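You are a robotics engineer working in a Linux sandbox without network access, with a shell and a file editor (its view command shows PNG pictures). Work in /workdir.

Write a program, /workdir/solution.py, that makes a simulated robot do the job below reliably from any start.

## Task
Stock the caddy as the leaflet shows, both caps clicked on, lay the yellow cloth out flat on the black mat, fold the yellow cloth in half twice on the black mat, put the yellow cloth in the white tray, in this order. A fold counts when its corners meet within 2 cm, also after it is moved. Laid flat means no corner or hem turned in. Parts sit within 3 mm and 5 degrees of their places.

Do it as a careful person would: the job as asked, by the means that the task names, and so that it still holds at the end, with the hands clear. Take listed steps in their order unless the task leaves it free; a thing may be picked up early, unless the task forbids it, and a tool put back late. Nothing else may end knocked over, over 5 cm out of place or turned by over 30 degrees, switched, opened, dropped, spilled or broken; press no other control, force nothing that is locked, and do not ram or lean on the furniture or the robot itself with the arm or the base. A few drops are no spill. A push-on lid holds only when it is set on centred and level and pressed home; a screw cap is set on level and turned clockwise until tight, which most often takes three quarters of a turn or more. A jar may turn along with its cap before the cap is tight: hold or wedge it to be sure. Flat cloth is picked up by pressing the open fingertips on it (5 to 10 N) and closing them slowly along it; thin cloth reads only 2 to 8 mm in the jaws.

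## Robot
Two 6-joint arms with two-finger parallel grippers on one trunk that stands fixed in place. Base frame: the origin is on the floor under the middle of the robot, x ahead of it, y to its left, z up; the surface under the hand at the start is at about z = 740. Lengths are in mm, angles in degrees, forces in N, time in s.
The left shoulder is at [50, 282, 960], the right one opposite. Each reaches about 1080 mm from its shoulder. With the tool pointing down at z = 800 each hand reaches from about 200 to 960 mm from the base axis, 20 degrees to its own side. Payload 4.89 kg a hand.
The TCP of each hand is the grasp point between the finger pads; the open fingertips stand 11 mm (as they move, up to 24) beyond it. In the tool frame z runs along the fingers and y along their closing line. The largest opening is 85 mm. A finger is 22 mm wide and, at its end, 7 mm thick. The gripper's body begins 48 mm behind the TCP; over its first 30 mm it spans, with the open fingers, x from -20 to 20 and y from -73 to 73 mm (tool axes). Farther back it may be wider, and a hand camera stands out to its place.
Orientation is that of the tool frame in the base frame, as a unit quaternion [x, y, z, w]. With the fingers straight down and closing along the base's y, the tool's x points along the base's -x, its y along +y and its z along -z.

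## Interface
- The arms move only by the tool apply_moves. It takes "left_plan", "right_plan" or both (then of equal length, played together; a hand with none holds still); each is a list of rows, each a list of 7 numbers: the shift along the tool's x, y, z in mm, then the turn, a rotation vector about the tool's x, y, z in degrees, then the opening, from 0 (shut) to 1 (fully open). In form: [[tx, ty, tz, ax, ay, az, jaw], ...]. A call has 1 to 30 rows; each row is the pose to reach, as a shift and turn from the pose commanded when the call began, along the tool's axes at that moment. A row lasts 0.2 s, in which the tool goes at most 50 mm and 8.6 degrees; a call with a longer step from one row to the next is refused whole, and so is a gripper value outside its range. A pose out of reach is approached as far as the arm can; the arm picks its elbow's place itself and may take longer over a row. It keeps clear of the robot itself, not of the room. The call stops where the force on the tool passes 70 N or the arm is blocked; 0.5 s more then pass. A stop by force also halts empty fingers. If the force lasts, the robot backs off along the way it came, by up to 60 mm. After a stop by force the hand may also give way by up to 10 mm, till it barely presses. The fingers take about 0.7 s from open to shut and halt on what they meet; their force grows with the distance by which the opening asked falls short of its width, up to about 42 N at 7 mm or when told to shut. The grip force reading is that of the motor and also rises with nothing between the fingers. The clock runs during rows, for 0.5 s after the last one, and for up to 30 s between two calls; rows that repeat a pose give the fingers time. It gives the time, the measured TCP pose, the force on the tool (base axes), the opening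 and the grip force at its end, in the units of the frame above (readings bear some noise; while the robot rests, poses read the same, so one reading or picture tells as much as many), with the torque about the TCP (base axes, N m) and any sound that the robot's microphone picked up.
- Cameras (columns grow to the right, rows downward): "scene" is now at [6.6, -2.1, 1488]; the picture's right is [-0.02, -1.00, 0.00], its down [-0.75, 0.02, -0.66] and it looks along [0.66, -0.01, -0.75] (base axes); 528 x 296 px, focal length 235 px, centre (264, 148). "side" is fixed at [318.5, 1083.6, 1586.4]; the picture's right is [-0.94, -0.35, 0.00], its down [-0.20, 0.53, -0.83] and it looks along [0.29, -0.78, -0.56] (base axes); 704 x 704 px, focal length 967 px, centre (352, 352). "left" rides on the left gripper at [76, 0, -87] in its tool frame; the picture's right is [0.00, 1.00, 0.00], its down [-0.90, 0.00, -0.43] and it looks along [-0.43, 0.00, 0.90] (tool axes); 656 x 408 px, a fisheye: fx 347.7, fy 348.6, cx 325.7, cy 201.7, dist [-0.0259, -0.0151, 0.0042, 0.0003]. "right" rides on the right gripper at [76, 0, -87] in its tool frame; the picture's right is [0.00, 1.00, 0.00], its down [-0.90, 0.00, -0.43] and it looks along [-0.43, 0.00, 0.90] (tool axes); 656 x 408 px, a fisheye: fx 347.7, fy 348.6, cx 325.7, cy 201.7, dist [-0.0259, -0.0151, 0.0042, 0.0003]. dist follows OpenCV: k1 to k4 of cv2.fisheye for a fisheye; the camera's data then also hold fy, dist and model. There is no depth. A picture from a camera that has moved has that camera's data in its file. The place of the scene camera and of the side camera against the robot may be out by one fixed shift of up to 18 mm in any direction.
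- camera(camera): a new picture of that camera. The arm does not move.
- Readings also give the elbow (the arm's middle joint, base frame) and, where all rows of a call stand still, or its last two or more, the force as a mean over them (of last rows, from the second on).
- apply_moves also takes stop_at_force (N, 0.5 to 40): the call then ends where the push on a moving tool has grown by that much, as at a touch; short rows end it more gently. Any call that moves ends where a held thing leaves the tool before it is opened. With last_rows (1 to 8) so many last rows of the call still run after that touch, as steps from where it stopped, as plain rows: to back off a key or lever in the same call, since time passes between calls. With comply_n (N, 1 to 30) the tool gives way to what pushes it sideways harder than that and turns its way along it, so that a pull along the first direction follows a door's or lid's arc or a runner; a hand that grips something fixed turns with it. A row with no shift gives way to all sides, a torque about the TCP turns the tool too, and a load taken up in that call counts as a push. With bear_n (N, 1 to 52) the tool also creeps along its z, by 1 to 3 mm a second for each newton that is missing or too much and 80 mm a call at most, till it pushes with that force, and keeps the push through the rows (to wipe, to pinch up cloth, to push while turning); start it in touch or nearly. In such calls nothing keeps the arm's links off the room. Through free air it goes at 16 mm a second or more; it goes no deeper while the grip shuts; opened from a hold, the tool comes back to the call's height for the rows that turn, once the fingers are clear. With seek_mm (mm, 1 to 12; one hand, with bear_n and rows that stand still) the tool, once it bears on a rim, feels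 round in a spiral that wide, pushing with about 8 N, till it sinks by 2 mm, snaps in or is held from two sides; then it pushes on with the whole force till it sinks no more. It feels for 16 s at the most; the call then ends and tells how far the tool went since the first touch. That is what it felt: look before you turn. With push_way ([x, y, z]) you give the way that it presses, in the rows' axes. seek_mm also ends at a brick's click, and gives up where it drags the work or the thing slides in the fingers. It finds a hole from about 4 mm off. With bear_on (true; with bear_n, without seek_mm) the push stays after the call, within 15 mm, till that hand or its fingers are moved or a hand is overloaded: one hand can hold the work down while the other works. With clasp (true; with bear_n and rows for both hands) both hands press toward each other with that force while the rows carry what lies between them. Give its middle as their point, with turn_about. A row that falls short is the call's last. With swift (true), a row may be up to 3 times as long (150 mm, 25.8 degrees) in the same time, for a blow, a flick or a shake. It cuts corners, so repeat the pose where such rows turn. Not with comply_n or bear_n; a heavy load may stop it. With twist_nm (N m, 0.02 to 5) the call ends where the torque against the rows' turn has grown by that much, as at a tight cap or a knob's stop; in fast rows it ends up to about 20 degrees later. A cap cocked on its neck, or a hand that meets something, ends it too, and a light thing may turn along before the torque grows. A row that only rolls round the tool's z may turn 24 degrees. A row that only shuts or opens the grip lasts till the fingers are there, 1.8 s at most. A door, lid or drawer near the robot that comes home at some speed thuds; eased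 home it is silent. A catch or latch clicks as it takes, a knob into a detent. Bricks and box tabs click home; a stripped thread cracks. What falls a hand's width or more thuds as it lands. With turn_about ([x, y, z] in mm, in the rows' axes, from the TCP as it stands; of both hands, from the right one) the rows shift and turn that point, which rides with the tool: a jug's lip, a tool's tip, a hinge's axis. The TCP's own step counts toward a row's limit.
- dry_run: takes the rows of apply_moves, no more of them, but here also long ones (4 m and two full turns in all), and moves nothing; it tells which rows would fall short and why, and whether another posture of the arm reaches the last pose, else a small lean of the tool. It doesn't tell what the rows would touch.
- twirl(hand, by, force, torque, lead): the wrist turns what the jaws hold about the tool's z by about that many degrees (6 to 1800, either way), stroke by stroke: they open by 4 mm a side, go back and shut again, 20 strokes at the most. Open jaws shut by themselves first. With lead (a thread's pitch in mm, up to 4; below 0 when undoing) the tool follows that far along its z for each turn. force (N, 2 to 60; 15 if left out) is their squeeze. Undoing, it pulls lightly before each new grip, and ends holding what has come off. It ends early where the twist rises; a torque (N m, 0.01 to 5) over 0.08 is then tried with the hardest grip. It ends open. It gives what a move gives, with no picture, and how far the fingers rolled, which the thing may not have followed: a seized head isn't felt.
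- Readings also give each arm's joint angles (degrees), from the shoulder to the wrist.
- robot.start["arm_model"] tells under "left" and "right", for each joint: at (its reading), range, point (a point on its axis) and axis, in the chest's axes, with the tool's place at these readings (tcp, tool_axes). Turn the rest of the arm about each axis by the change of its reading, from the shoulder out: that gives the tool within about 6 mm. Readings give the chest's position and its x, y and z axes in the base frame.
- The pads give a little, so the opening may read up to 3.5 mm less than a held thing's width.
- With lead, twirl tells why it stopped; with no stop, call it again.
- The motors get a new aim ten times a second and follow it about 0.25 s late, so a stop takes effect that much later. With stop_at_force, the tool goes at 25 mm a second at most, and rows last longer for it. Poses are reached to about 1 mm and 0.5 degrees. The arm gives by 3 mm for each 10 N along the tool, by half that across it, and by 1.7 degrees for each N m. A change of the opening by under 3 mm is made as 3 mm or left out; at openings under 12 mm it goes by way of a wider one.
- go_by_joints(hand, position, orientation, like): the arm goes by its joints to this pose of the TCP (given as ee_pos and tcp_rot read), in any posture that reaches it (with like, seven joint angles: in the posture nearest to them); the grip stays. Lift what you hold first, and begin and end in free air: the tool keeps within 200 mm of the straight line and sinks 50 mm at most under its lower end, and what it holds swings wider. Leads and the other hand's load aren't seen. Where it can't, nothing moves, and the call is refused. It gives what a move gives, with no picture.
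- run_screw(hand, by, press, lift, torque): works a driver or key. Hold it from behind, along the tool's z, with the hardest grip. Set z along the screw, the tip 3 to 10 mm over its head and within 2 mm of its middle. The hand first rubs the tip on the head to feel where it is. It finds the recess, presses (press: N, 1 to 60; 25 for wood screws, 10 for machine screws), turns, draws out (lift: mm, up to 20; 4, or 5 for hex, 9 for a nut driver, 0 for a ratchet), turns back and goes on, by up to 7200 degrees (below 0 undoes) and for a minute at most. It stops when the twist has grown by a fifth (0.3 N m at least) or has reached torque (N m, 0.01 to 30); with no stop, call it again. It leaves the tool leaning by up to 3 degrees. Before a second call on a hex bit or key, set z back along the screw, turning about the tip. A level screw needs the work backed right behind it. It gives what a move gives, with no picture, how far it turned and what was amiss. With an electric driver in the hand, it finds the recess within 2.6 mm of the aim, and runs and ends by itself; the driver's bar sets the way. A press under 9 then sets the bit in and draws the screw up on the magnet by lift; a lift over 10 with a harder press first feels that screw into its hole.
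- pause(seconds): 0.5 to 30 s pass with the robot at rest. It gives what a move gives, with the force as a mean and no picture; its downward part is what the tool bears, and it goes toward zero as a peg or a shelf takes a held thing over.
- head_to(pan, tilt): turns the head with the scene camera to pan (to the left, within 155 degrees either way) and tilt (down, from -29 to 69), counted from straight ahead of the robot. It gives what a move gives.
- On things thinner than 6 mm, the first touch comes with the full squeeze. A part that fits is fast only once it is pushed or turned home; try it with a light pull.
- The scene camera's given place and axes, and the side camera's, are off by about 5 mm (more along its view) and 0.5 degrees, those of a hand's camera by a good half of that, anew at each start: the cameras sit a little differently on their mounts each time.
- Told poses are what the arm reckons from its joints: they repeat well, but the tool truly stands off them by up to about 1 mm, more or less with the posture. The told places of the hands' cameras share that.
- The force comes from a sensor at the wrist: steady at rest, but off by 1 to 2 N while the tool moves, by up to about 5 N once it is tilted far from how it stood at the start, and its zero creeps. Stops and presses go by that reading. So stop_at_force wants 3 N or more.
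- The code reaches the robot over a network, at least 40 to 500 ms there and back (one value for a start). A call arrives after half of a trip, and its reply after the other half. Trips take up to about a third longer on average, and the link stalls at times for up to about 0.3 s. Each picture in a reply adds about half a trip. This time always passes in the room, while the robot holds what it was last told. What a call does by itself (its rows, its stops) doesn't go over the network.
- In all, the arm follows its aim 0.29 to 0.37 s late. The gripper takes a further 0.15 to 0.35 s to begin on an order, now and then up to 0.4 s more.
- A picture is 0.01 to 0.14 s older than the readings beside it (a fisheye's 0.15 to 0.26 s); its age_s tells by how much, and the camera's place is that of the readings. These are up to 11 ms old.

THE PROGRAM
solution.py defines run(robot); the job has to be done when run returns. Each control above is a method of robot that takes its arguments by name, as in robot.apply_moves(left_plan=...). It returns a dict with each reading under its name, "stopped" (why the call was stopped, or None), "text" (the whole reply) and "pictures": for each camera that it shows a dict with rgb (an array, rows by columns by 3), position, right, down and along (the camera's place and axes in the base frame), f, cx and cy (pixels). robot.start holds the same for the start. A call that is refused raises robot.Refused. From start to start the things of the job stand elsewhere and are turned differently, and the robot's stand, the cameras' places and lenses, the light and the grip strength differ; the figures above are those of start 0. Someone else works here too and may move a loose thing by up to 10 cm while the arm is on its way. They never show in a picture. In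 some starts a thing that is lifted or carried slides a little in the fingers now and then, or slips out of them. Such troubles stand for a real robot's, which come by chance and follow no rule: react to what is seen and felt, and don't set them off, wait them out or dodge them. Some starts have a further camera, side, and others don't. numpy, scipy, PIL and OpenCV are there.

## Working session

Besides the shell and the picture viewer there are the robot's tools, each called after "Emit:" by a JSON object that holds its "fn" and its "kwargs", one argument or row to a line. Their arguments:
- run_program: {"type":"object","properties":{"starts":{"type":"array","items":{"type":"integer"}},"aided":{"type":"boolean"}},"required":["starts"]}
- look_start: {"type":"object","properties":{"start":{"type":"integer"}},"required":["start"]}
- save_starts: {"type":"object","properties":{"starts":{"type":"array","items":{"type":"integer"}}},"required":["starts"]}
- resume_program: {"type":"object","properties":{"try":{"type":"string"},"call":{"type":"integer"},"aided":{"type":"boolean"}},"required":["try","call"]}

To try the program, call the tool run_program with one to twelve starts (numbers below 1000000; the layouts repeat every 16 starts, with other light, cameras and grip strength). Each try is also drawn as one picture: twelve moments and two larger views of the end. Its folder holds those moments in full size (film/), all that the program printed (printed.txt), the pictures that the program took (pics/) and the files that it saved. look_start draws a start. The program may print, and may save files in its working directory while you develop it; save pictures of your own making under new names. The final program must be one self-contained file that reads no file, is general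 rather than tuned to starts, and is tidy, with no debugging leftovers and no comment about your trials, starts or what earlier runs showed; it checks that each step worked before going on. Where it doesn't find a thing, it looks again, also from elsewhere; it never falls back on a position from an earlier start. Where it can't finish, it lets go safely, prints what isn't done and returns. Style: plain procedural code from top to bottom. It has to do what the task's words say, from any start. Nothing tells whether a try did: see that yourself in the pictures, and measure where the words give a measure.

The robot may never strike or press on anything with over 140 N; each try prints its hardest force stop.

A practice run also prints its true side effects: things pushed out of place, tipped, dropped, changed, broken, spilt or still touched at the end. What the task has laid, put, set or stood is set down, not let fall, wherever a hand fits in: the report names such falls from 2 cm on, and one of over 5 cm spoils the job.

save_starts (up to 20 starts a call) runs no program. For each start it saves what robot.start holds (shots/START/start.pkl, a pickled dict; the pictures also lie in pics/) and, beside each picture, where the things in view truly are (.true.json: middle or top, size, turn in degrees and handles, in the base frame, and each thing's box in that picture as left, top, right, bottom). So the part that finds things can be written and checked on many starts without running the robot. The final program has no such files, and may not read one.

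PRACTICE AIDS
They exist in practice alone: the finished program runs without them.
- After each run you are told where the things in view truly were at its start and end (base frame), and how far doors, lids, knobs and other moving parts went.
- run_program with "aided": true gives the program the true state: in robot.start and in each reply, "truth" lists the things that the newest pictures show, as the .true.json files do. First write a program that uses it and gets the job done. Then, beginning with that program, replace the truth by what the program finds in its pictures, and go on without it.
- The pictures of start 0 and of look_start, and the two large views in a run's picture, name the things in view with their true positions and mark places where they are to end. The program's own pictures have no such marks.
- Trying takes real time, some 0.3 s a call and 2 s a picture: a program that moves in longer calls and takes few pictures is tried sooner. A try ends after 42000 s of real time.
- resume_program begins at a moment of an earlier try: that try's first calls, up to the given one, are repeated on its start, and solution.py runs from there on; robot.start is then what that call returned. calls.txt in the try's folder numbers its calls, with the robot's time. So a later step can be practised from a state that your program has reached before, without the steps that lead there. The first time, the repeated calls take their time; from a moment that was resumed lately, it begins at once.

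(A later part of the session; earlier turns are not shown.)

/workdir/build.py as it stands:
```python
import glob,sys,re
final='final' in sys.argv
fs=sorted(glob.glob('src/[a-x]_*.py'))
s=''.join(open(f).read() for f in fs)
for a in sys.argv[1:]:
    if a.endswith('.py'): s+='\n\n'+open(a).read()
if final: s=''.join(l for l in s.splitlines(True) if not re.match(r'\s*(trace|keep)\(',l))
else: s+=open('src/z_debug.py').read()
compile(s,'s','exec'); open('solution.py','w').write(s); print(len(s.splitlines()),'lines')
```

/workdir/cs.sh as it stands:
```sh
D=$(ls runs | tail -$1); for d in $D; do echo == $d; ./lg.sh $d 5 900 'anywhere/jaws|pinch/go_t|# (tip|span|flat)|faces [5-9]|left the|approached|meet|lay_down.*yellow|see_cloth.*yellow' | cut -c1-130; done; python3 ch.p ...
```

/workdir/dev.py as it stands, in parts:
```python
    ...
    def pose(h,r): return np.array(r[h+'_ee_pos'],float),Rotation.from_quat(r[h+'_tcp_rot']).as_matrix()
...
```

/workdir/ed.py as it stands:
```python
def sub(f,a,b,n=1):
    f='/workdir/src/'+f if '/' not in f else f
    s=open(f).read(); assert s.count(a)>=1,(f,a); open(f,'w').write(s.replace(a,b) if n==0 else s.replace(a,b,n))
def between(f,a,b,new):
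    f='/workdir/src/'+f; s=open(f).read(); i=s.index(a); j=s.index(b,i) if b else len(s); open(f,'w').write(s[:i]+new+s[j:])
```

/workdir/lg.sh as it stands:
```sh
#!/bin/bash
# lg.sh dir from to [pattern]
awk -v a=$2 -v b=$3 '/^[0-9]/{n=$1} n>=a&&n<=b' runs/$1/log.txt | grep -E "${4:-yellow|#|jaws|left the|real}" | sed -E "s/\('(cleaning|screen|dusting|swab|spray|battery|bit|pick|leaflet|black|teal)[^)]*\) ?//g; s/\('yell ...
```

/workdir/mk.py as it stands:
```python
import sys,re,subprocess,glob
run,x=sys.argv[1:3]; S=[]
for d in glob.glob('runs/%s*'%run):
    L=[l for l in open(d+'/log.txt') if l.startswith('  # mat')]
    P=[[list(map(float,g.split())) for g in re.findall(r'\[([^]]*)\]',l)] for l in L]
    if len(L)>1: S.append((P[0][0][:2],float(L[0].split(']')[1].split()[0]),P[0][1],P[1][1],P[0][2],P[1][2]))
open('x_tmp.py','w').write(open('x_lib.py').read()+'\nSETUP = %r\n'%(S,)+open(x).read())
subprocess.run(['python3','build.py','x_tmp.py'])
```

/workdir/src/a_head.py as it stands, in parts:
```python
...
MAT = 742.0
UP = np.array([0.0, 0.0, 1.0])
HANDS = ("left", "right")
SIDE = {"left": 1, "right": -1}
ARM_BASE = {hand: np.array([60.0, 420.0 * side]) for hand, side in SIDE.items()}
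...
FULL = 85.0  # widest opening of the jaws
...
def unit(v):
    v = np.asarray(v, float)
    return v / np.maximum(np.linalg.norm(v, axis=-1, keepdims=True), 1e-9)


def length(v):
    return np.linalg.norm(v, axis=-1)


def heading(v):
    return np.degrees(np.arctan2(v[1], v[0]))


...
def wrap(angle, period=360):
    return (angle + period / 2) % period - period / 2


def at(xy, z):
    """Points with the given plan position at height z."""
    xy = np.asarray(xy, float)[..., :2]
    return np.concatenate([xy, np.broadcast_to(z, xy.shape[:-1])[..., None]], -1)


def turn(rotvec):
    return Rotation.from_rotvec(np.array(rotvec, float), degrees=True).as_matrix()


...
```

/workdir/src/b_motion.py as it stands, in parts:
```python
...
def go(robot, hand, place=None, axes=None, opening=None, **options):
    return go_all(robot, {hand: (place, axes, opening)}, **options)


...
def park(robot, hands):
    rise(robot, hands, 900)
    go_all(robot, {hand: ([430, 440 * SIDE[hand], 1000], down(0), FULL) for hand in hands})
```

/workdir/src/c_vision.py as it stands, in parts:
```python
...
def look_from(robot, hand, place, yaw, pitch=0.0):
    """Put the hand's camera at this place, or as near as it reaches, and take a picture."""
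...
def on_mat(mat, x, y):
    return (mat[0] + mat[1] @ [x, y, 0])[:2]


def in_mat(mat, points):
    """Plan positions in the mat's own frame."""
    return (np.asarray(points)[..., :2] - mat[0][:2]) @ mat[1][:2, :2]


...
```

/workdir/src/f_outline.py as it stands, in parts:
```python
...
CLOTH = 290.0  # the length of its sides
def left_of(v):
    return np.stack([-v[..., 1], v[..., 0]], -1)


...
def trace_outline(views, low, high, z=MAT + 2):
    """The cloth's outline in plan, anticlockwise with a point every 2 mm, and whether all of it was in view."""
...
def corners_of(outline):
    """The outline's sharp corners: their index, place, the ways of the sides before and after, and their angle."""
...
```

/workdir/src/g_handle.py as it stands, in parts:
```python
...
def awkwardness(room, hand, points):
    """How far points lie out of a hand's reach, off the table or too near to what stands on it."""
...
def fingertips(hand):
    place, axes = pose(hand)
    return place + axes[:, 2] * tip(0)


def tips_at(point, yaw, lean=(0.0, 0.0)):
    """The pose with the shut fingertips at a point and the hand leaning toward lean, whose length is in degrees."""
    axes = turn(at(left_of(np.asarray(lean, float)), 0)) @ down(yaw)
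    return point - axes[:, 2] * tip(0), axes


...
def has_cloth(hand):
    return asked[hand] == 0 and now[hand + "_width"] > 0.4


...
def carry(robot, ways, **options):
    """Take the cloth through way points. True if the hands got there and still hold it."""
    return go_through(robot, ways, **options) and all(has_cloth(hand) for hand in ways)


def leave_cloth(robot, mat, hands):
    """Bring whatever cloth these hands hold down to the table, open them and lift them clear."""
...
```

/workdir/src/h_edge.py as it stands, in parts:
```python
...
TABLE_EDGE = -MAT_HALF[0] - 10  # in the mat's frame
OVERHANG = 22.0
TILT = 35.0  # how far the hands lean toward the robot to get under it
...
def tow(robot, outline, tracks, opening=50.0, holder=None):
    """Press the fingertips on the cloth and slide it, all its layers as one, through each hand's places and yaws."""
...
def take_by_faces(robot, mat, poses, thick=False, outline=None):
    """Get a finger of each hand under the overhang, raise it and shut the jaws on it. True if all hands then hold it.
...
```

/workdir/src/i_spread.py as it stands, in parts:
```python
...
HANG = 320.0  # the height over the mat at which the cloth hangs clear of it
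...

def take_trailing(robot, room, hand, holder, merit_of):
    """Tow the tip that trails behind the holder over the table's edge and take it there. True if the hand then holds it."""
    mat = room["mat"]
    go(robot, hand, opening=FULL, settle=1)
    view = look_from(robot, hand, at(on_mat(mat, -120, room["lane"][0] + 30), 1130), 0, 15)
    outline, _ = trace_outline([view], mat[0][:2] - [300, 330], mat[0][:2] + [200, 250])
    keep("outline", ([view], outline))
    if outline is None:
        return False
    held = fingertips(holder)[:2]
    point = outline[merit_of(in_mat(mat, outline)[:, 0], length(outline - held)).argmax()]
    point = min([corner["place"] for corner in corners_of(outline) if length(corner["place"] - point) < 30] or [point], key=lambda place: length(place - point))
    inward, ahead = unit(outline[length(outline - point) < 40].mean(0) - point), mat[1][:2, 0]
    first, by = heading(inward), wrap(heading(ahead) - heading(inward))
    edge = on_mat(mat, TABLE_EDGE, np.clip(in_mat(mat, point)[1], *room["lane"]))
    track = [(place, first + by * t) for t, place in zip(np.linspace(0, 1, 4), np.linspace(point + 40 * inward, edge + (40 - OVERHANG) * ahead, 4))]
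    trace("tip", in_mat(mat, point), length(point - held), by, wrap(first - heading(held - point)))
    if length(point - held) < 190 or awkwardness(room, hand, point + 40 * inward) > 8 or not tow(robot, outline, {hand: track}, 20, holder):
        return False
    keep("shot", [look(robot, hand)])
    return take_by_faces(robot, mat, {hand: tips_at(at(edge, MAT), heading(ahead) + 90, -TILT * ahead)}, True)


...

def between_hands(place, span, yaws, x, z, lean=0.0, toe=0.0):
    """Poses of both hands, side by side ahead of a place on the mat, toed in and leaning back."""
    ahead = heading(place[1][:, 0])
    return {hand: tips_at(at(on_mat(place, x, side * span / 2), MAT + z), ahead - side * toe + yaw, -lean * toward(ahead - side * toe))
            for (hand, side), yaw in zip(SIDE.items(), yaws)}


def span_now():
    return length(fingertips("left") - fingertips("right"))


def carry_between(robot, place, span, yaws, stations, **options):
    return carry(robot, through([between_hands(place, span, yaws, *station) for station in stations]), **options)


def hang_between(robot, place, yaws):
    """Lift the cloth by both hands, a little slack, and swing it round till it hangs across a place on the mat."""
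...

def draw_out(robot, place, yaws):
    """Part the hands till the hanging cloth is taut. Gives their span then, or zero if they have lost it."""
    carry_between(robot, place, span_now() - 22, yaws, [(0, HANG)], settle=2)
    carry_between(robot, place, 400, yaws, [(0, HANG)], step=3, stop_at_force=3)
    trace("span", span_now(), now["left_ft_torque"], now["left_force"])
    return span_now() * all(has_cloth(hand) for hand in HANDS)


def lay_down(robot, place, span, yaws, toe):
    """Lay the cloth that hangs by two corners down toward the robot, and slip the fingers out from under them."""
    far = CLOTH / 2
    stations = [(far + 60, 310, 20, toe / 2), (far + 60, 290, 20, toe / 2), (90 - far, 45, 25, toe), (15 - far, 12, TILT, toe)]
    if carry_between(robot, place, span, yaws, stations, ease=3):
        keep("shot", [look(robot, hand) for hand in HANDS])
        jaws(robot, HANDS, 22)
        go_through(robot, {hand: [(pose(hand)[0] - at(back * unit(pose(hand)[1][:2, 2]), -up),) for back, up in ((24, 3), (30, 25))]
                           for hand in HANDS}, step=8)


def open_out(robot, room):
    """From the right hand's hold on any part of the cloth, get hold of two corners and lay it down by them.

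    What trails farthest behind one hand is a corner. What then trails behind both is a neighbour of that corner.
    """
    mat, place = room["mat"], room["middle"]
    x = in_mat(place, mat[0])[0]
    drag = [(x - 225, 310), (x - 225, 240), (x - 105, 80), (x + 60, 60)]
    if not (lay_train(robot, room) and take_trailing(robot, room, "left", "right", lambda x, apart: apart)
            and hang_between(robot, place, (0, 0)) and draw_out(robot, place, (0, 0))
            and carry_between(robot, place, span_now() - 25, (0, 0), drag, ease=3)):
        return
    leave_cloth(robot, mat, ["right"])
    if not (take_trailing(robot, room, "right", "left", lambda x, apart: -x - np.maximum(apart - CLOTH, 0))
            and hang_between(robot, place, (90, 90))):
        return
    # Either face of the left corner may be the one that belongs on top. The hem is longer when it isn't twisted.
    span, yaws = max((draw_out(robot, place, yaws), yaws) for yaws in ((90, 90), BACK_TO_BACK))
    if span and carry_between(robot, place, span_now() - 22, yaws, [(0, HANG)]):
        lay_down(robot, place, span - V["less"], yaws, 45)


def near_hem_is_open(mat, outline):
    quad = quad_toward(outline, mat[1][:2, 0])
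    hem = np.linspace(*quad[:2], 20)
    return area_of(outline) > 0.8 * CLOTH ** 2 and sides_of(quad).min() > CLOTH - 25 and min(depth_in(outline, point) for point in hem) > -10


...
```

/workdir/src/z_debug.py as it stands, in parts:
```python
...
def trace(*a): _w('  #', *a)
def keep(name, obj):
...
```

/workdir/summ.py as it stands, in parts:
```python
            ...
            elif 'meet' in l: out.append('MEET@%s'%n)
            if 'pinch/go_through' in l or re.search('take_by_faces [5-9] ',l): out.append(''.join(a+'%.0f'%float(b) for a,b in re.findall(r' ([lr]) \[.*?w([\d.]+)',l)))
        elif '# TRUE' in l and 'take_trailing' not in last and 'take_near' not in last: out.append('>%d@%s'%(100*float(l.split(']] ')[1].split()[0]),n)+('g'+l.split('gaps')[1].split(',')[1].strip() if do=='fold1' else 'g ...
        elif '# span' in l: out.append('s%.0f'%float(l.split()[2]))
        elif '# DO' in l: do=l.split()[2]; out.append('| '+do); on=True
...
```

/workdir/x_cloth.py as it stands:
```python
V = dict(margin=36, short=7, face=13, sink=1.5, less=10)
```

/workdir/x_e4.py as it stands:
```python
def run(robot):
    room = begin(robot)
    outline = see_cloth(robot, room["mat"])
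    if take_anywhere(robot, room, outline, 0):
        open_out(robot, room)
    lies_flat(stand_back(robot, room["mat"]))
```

View /workdir/v/a.png

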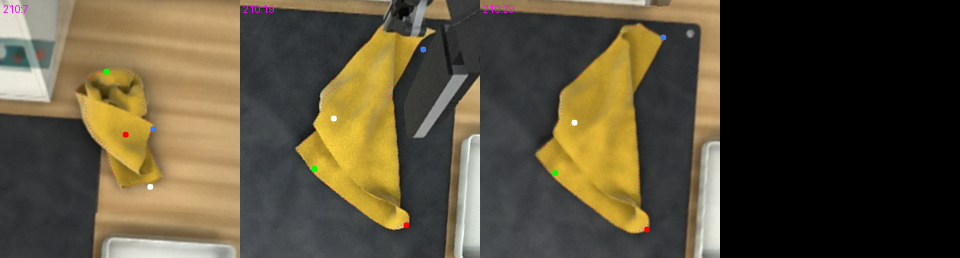

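```bash
cd /workdir && python3 - <<'E'
from ed import *
between('i_spread.py','def take_trailing','def between_hands','''def tip_near(outline, point):
    """The outline's tip near a point, the way inward from it, and how far it strays from a plain square corner."""
    near = [corner["place"] for corner in corners_of(outline) if length(corner["place"] - point) < 30]
    point = min(near or [point], key=lambda place: length(place - point))
    around = outline[length(outline - point) < 40] - point
    inward = unit(around.mean(0))
    return point, inward, np.abs(np.abs(around @ left_of(inward)) - around @ inward - 3).max() / np.sqrt(2)


def take_trailing(robot, room, hand, holder, merit_of, leeway):
    """Tow the corner that trails behind the holder over the table's edge and take it there. True if the hand then holds it."""
    mat, held, ahead = room["mat"], fingertips(holder)[:2], room["mat"][1][:2, 0]
    go(robot, hand, opening=FULL, settle=1)
    view = look_from(robot, hand, at(on_mat(mat, -120, room["lane"][0] + 30 + 30 * SIDE[hand]), 1100), 0, 15)
    outline, _ = trace_outline([view], mat[0][:2] - [300, 330], mat[0][:2] + [200, 300])
    keep("outline", ([view], outline))
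    if outline is None:
        return False
    point, inward, flaw = tip_near(outline, outline[merit_of(in_mat(mat, outline)[:, 0], length(outline - held)).argmax()])
    first, by, y = heading(inward), wrap(heading(ahead) - heading(inward)), in_mat(mat, point)[1]
    trace("tip", in_mat(mat, point), length(point - held), by, flaw)
    if flaw > leeway or abs(by) > 70 or length(point - held) < 190 or awkwardness(room, hand, point + 40 * inward) > 8:
        return False
    edge = on_mat(mat, TABLE_EDGE, np.clip(y, *room["lane"]))
    track = list(zip(np.linspace(point + 40 * inward, edge + (40 - OVERHANG) * ahead, 4), np.linspace(first, first + by, 4)))
    return (tow(robot, outline, {hand: track}, 20, holder)
            and take_by_faces(robot, mat, {hand: tips_at(at(edge, MAT), heading(ahead) + 90, -TILT * ahead)}, True))


def lay_train(robot, room, yaw):
    """Let the cloth hang from the right hand and drag it across the mat, so that it trails out toward the robot."""
    mat, y = room["mat"], room["lane"][0]
    near, far = on_mat(mat, -235, y + 110), on_mat(mat, 165, y - 60)
    lean = -45 * unit(far - ARM_BASE["right"])
    lift = [(at(pose("right")[0], 930) + at(lean, 0),), tips_at(at(on_mat(mat, 60, -120), MAT + 390), yaw, lean),
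            tips_at(at(near, MAT + 390), yaw)]
    drag = [tips_at(at((far + near) / 2, MAT + 140), yaw), tips_at(at(far, MAT + 45), 90, lean / 4)]
    return carry(robot, {"right": lift}, step=35, ease=5, settle=2) and carry(robot, {"right": drag}, ease=2)


def take_first_corner(robot, room, leeway):
    for yaw in (30, 120, -30, 160):
        if not lay_train(robot, room, yaw):
            break
        if take_trailing(robot, room, "left", "right", lambda x, apart: apart, leeway):
            return True
        leave_cloth(robot, room["mat"], ["left"])
        park(robot, ["left"])
    return False


''')
sub('i_spread.py','def open_out(robot, room):','def open_out(robot, room, leeway):')
sub('i_spread.py','''(lay_train(robot, room) and take_trailing(robot, room, "left", "right", lambda x, apart: apart)
            and hang''','''(take_first_corner(robot, room, leeway) and hang''')
sub('i_spread.py','np.maximum(apart - CLOTH, 0))','np.maximum(apart - CLOTH, 0), leeway + 2)')
sub('i_spread.py','open_out(robot, room)','open_out(robot, room, 7 + tries)')
E
sed -i 's/open_out(robot, room)/open_out(robot, room, 7)/' x_e4.py; python3 mk.py 077 x_e4.py
```

```text
1772 lines
```

Emit:
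{"fn": "resume_program", "kwargs": {
  "try": "077_start210",
  "call": 159,
  "aided": true
}}

```text
start 210: the program ran to its end; ended at 539 s after 81 calls; force stops 0; side effects: none; picture: runs/086_start210/film.png
truly, at the start (base frame, mm): cleaning caddy middle [677.0, 258.0, 758.0], turned 86.0 degrees; screen spray middle [513.0, 321.0, 792.0], turned 173.0 degrees; dusting brush middle [488.0, 430.0, 787.0], turned -172.0 degrees; swab tube middle [534.0, 393.0, 773.0], turned 75.0 degrees; spray cap middle [438.0, 427.0, 754.0], turned 144.0 degrees; swab tube top middle [859.0, 337.0, 750.0], turned -33.0 degrees; yellow cloth middle [823.0, -295.0, 760.0], its own corners [[805.0, -305.0, 741.0], [910.0, -273.0, 742.0], [814.0, -351.0, 761.0], [718.0, -346.0, 741.0]], 20% lying open; black mat top [618.0, -2.0, 742.0], turned -94.0 degrees; white tray top [523.0, -361.0, 744.0], turned -94.0 degrees; white tray middle [523.0, -361.0, 752.0], turned -94.0 degrees; bit packet middle [581.0, -545.0, 748.0], turned -8.0 degrees; battery packet middle [461.0, -537.0, 748.0], turned -1.0 degrees; pick tin middle [676.0, -552.0, 748.0], turned -94.0 degrees
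truly, at the end (base frame, mm): cleaning caddy middle [677.0, 258.0, 758.0], turned 86.0 degrees; screen spray middle [674.0, 212.0, 800.0], turned 173.0 degrees; dusting brush middle [678.0, 261.0, 794.0], turned 117.0 degrees; swab tube middle [680.0, 305.0, 780.0], turned 75.0 degrees; spray cap middle [674.0, 213.0, 843.0], turned 144.0 degrees; swab tube top middle [680.0, 306.0, 813.0], turned -32.0 degrees; yellow cloth middle [587.0, -25.0, 746.0], its own corners [[447.0, 115.0, 752.0], [438.0, -138.0, 746.0], [731.0, -181.0, 743.0], [693.0, 92.0, 743.0]], 83% lying open; black mat top [618.0, -2.0, 742.0], turned -94.0 degrees; white tray top [523.0, -361.0, 744.0], turned -94.0 degrees; leaflet middle [969.0, 24.0, 873.0], turned -94.0 degrees
truly, parts that move: teal kit box inner wall turns from 90 (shut) to 0 (open) degrees: -0 at the start, -0 to -0 on the way, -0 at the end; teal kit box left front ear turns from 90 (shut) to 0 (open) degrees: -0 at the start, -0 to -0 on the way, -0 at the end
```

```bash
cd /workdir && ./cs.sh 1
```

```text
== 086_start210
11 take_anywhere/jaws 1 t363 7s r [751,-320,775] F[0,1,2] w2.8 g43  
  # tip [-137.97  -92.25] 305.56 -13.87 10.09
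  # tip [-96.31 -33.95] 278.14 -2.41 3.85
38 take_trailing/take_by_faces 6 t434 6s l [363,-18,771] F[4,1,6] w2.1 g43  
  # span 319.38 [-0.15,-0.02,0.06] [-0,-1,0]
  # tip [-111.56  -53.88] 228.98 7.78 2.12
63 take_trailing/take_by_faces 6 t493 5s r [360,-37,769] F[0,1,0] w1.8 g43  
  # span 244.00 [-0.13,-0.02,-0.03] [-0,-1,0]
  # span 210.33 [-0.23,-0.04,0.17] [-0,-8,-0]
72 CAM left open_out/lay_down [[495,90,774],[466,-166,771],[754,-203,743],[724,77,743]],0.88,774.0)
79 CAM right stand_back/see_cloth [[447,115,752],[438,-138,746],[731,-181,743],[693,92,743]],0.83,767.0)
```

View /workdir/v/a.png

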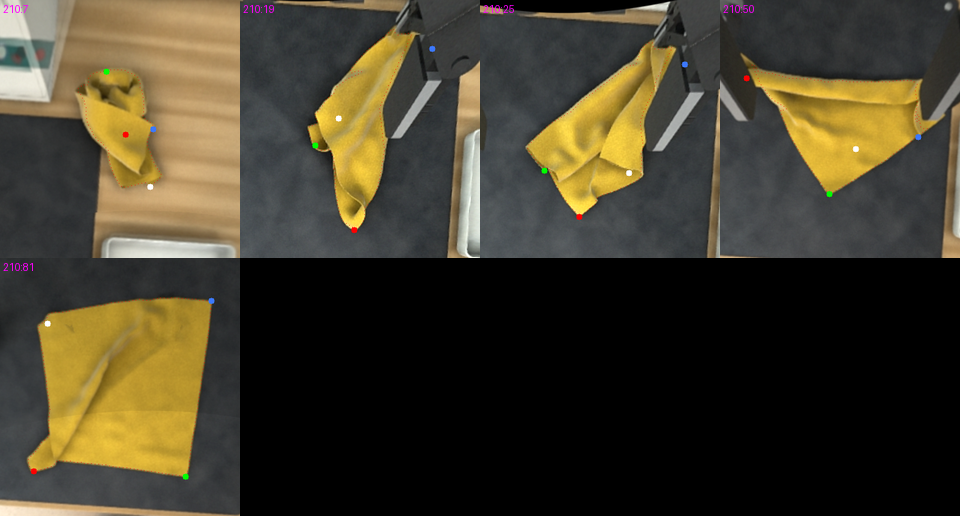

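```bash
cd /workdir && python3 - <<'E'
from ed import *
sub('i_spread.py','def take_trailing(robot, room, hand, holder, merit_of, leeway):','def take_trailing(robot, room, hand, holder, merit_of, leeway, yaw=90):')
sub('i_spread.py','heading(ahead) + 90, -TILT','heading(ahead) + yaw, -TILT')
between('i_spread.py','def draw_out','def lay_down','''def draw_out(robot, place, yaws):
    """Lift the cloth and part the hands till it is taut. True if they then still hold it."""
    if not hang_between(robot, place, yaws):
        return False
    slipped = carry_between(robot, place, 395, yaws, [(0, HANG)], step=3, stop_at_force=3)
    trace("span", span_now())
    return not slipped and all(has_cloth(hand) for hand in HANDS)


''')
between('i_spread.py','def open_out','def near_hem_is_open','''def take_next_corner(robot, room, hand, holder, yaws, x, askew, leeway):
    """Drag the cloth away from the robot by both hands; then one of them lets go and takes the corner that trails."""
    mat = room["mat"]
    course = at(on_mat(mat, x, room["lane"][0] + 20), MAT), turn(askew * UP) @ mat[1]
    drag = [(-190, 310), (-190, 255), (-60, 90), (115, 60, -askew / 2)]
    if not (draw_out(robot, room["middle"], yaws) and carry_between(robot, course, 0.93 * span_now(), yaws, drag, ease=3)):
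        return False
    leave_cloth(robot, mat, [hand])
    return take_trailing(robot, room, hand, holder, lambda x, apart: -x - np.maximum(apart - CLOTH, 0), leeway, -90 * SIDE[hand])


def open_out(robot, room, leeway):
    """From the right hand's hold on any part of the cloth, get hold of two corners and lay it down by them.

    What trails farthest behind one hand is a corner. What then trails behind both is a neighbour of that corner.
    The first corner may be twisted, so the left hand changes over to the second one's other neighbour.
    """
    if (take_first_corner(robot, room, leeway)
            and take_next_corner(robot, room, "right", "left", (0, 0), -45, 0, leeway)
            and take_next_corner(robot, room, "left", "right", (0, 90), -5, -25, leeway)
            and draw_out(robot, room["middle"], (-90, -90))):
        lay_down(robot, room["middle"], span_now() - V["less"], (-90, -90), 45)


''')
E
python3 mk.py 077 x_e4.py; sed -i 's/ch.py 4 0.6/ch.py 6 0.55/' cs.sh
```

```text
1776 lines
```

Emit:
{"fn": "resume_program", "kwargs": {
  "try": "077_start210",
  "call": 159,
  "aided": true
}}

```text
start 210: the program ran to its end; ended at 580 s after 101 calls; force stops 0; side effects: none; picture: runs/087_start210/film.png
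truly, at the start (base frame, mm): cleaning caddy middle [677.0, 258.0, 758.0], turned 86.0 degrees; screen spray middle [513.0, 321.0, 792.0], turned 173.0 degrees; dusting brush middle [488.0, 430.0, 787.0], turned -172.0 degrees; swab tube middle [534.0, 393.0, 773.0], turned 75.0 degrees; spray cap middle [438.0, 427.0, 754.0], turned 144.0 degrees; swab tube top middle [859.0, 337.0, 750.0], turned -33.0 degrees; yellow cloth middle [823.0, -295.0, 760.0], its own corners [[805.0, -305.0, 741.0], [910.0, -273.0, 742.0], [814.0, -351.0, 761.0], [718.0, -346.0, 741.0]], 20% lying open; black mat top [618.0, -2.0, 742.0], turned -94.0 degrees; white tray top [523.0, -361.0, 744.0], turned -94.0 degrees; white tray middle [523.0, -361.0, 752.0], turned -94.0 degrees; bit packet middle [581.0, -545.0, 748.0], turned -8.0 degrees; battery packet middle [461.0, -537.0, 748.0], turned -1.0 degrees; pick tin middle [676.0, -552.0, 748.0], turned -94.0 degrees
truly, at the end (base frame, mm): cleaning caddy middle [677.0, 258.0, 758.0], turned 86.0 degrees; screen spray middle [674.0, 212.0, 800.0], turned 173.0 degrees; dusting brush middle [678.0, 261.0, 794.0], turned 117.0 degrees; swab tube middle [680.0, 305.0, 780.0], turned 75.0 degrees; spray cap middle [674.0, 213.0, 843.0], turned 144.0 degrees; swab tube top middle [680.0, 306.0, 813.0], turned -32.0 degrees; yellow cloth middle [617.0, -59.0, 744.0], its own corners [[748.0, -226.0, 743.0], [455.0, -181.0, 743.0], [482.0, 99.0, 745.0], [773.0, 71.0, 749.0]], 97% lying open; black mat top [618.0, -2.0, 742.0], turned -94.0 degrees; white tray top [523.0, -361.0, 744.0], turned -94.0 degrees; leaflet middle [969.0, 24.0, 873.0], turned -94.0 degrees
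truly, parts that move: teal kit box inner wall turns from 90 (shut) to 0 (open) degrees: -0 at the start, -0 to -0 on the way, -0 at the end; teal kit box left front ear turns from 90 (shut) to 0 (open) degrees: -0 at the start, -0 to -0 on the way, -0 at the end
```

```bash
cd /workdir && ./cs.sh 1
```

```text
== 087_start210
11 take_anywhere/jaws 1 t362 6s r [752,-320,777] F[0,1,3] w4.5 g27  
  # tip [-132.2  -124.76] 296.66 -21.53 8.33
  # tip [-106.3    15.24] 306.77 30.24 2.12
38 take_trailing/take_by_faces 6 t434 4s l [365,25,770] F[1,0,2] w2.1 g42  
  # span 323.74
  # tip [-103.02  -54.17] 234.71 7.20 2.12
63 take_trailing/take_by_faces 6 t492 6s r [360,-37,770] F[0,1,0] w2.1 g43  
  # span 253.41
  # tip [-169.5   -93.17] 246.44 -5.56 2.12
87 take_trailing/take_by_faces 6 t548 5s l [359,-54,770] F[1,-1,2] w1.8 g42  
  # span 253.37
92 CAM left open_out/lay_down [[748,-226,743],[465,-171,773],[491,90,768],[773,71,749]],0.96,773.0)
99 CAM right stand_back/see_cloth [[748,-226,743],[455,-181,743],[482,99,745],[773,71,749]],0.97,753.0)
  # flat? 1.00 [293.43 295.18 290.57 282.05] [1.21 0.68 2.23 3.54] [-0.24  3.05  1.33  0.71]
```

View /workdir/v/a.png

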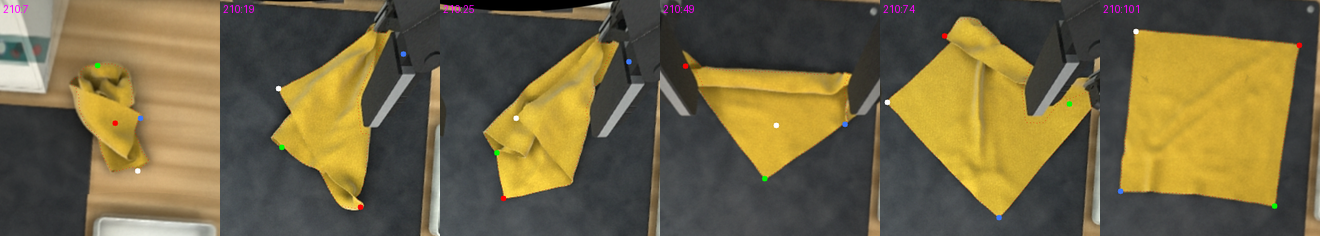

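```bash
cd /workdir && sed -i 's/less=10/less=4/' x_lib.py x_cloth.py; python3 - <<'E'
from ed import *
sub('/workdir/summ.py',"""        elif '# span'""","""        elif '# tip' in l: out.append('t%.0f'%float(l.split()[-1]))
        elif '# span'""")
sub('/workdir/summ.py',"if 'pinch/go_through' in l or","if 'pinch/go_through' in l or 'anywhere/jaws' in l or")
E
python3 build.py x_cloth.py && python3 fake.py 2>&1 | tail -3
```

```text
1739 lines
    o=see_cloth(r,mat); print(lies_flat(o)); g=best_hem(room,o); print(g,pinch(r,o,g),hang_between(r,room["middle"],BACK_TO_BACK)); lay_down(r,room["middle"],220,BACK_TO_BACK); stand_back(r,mat)
                                               ^^^^^^^^
NameError: name 'best_hem' is not defined
```

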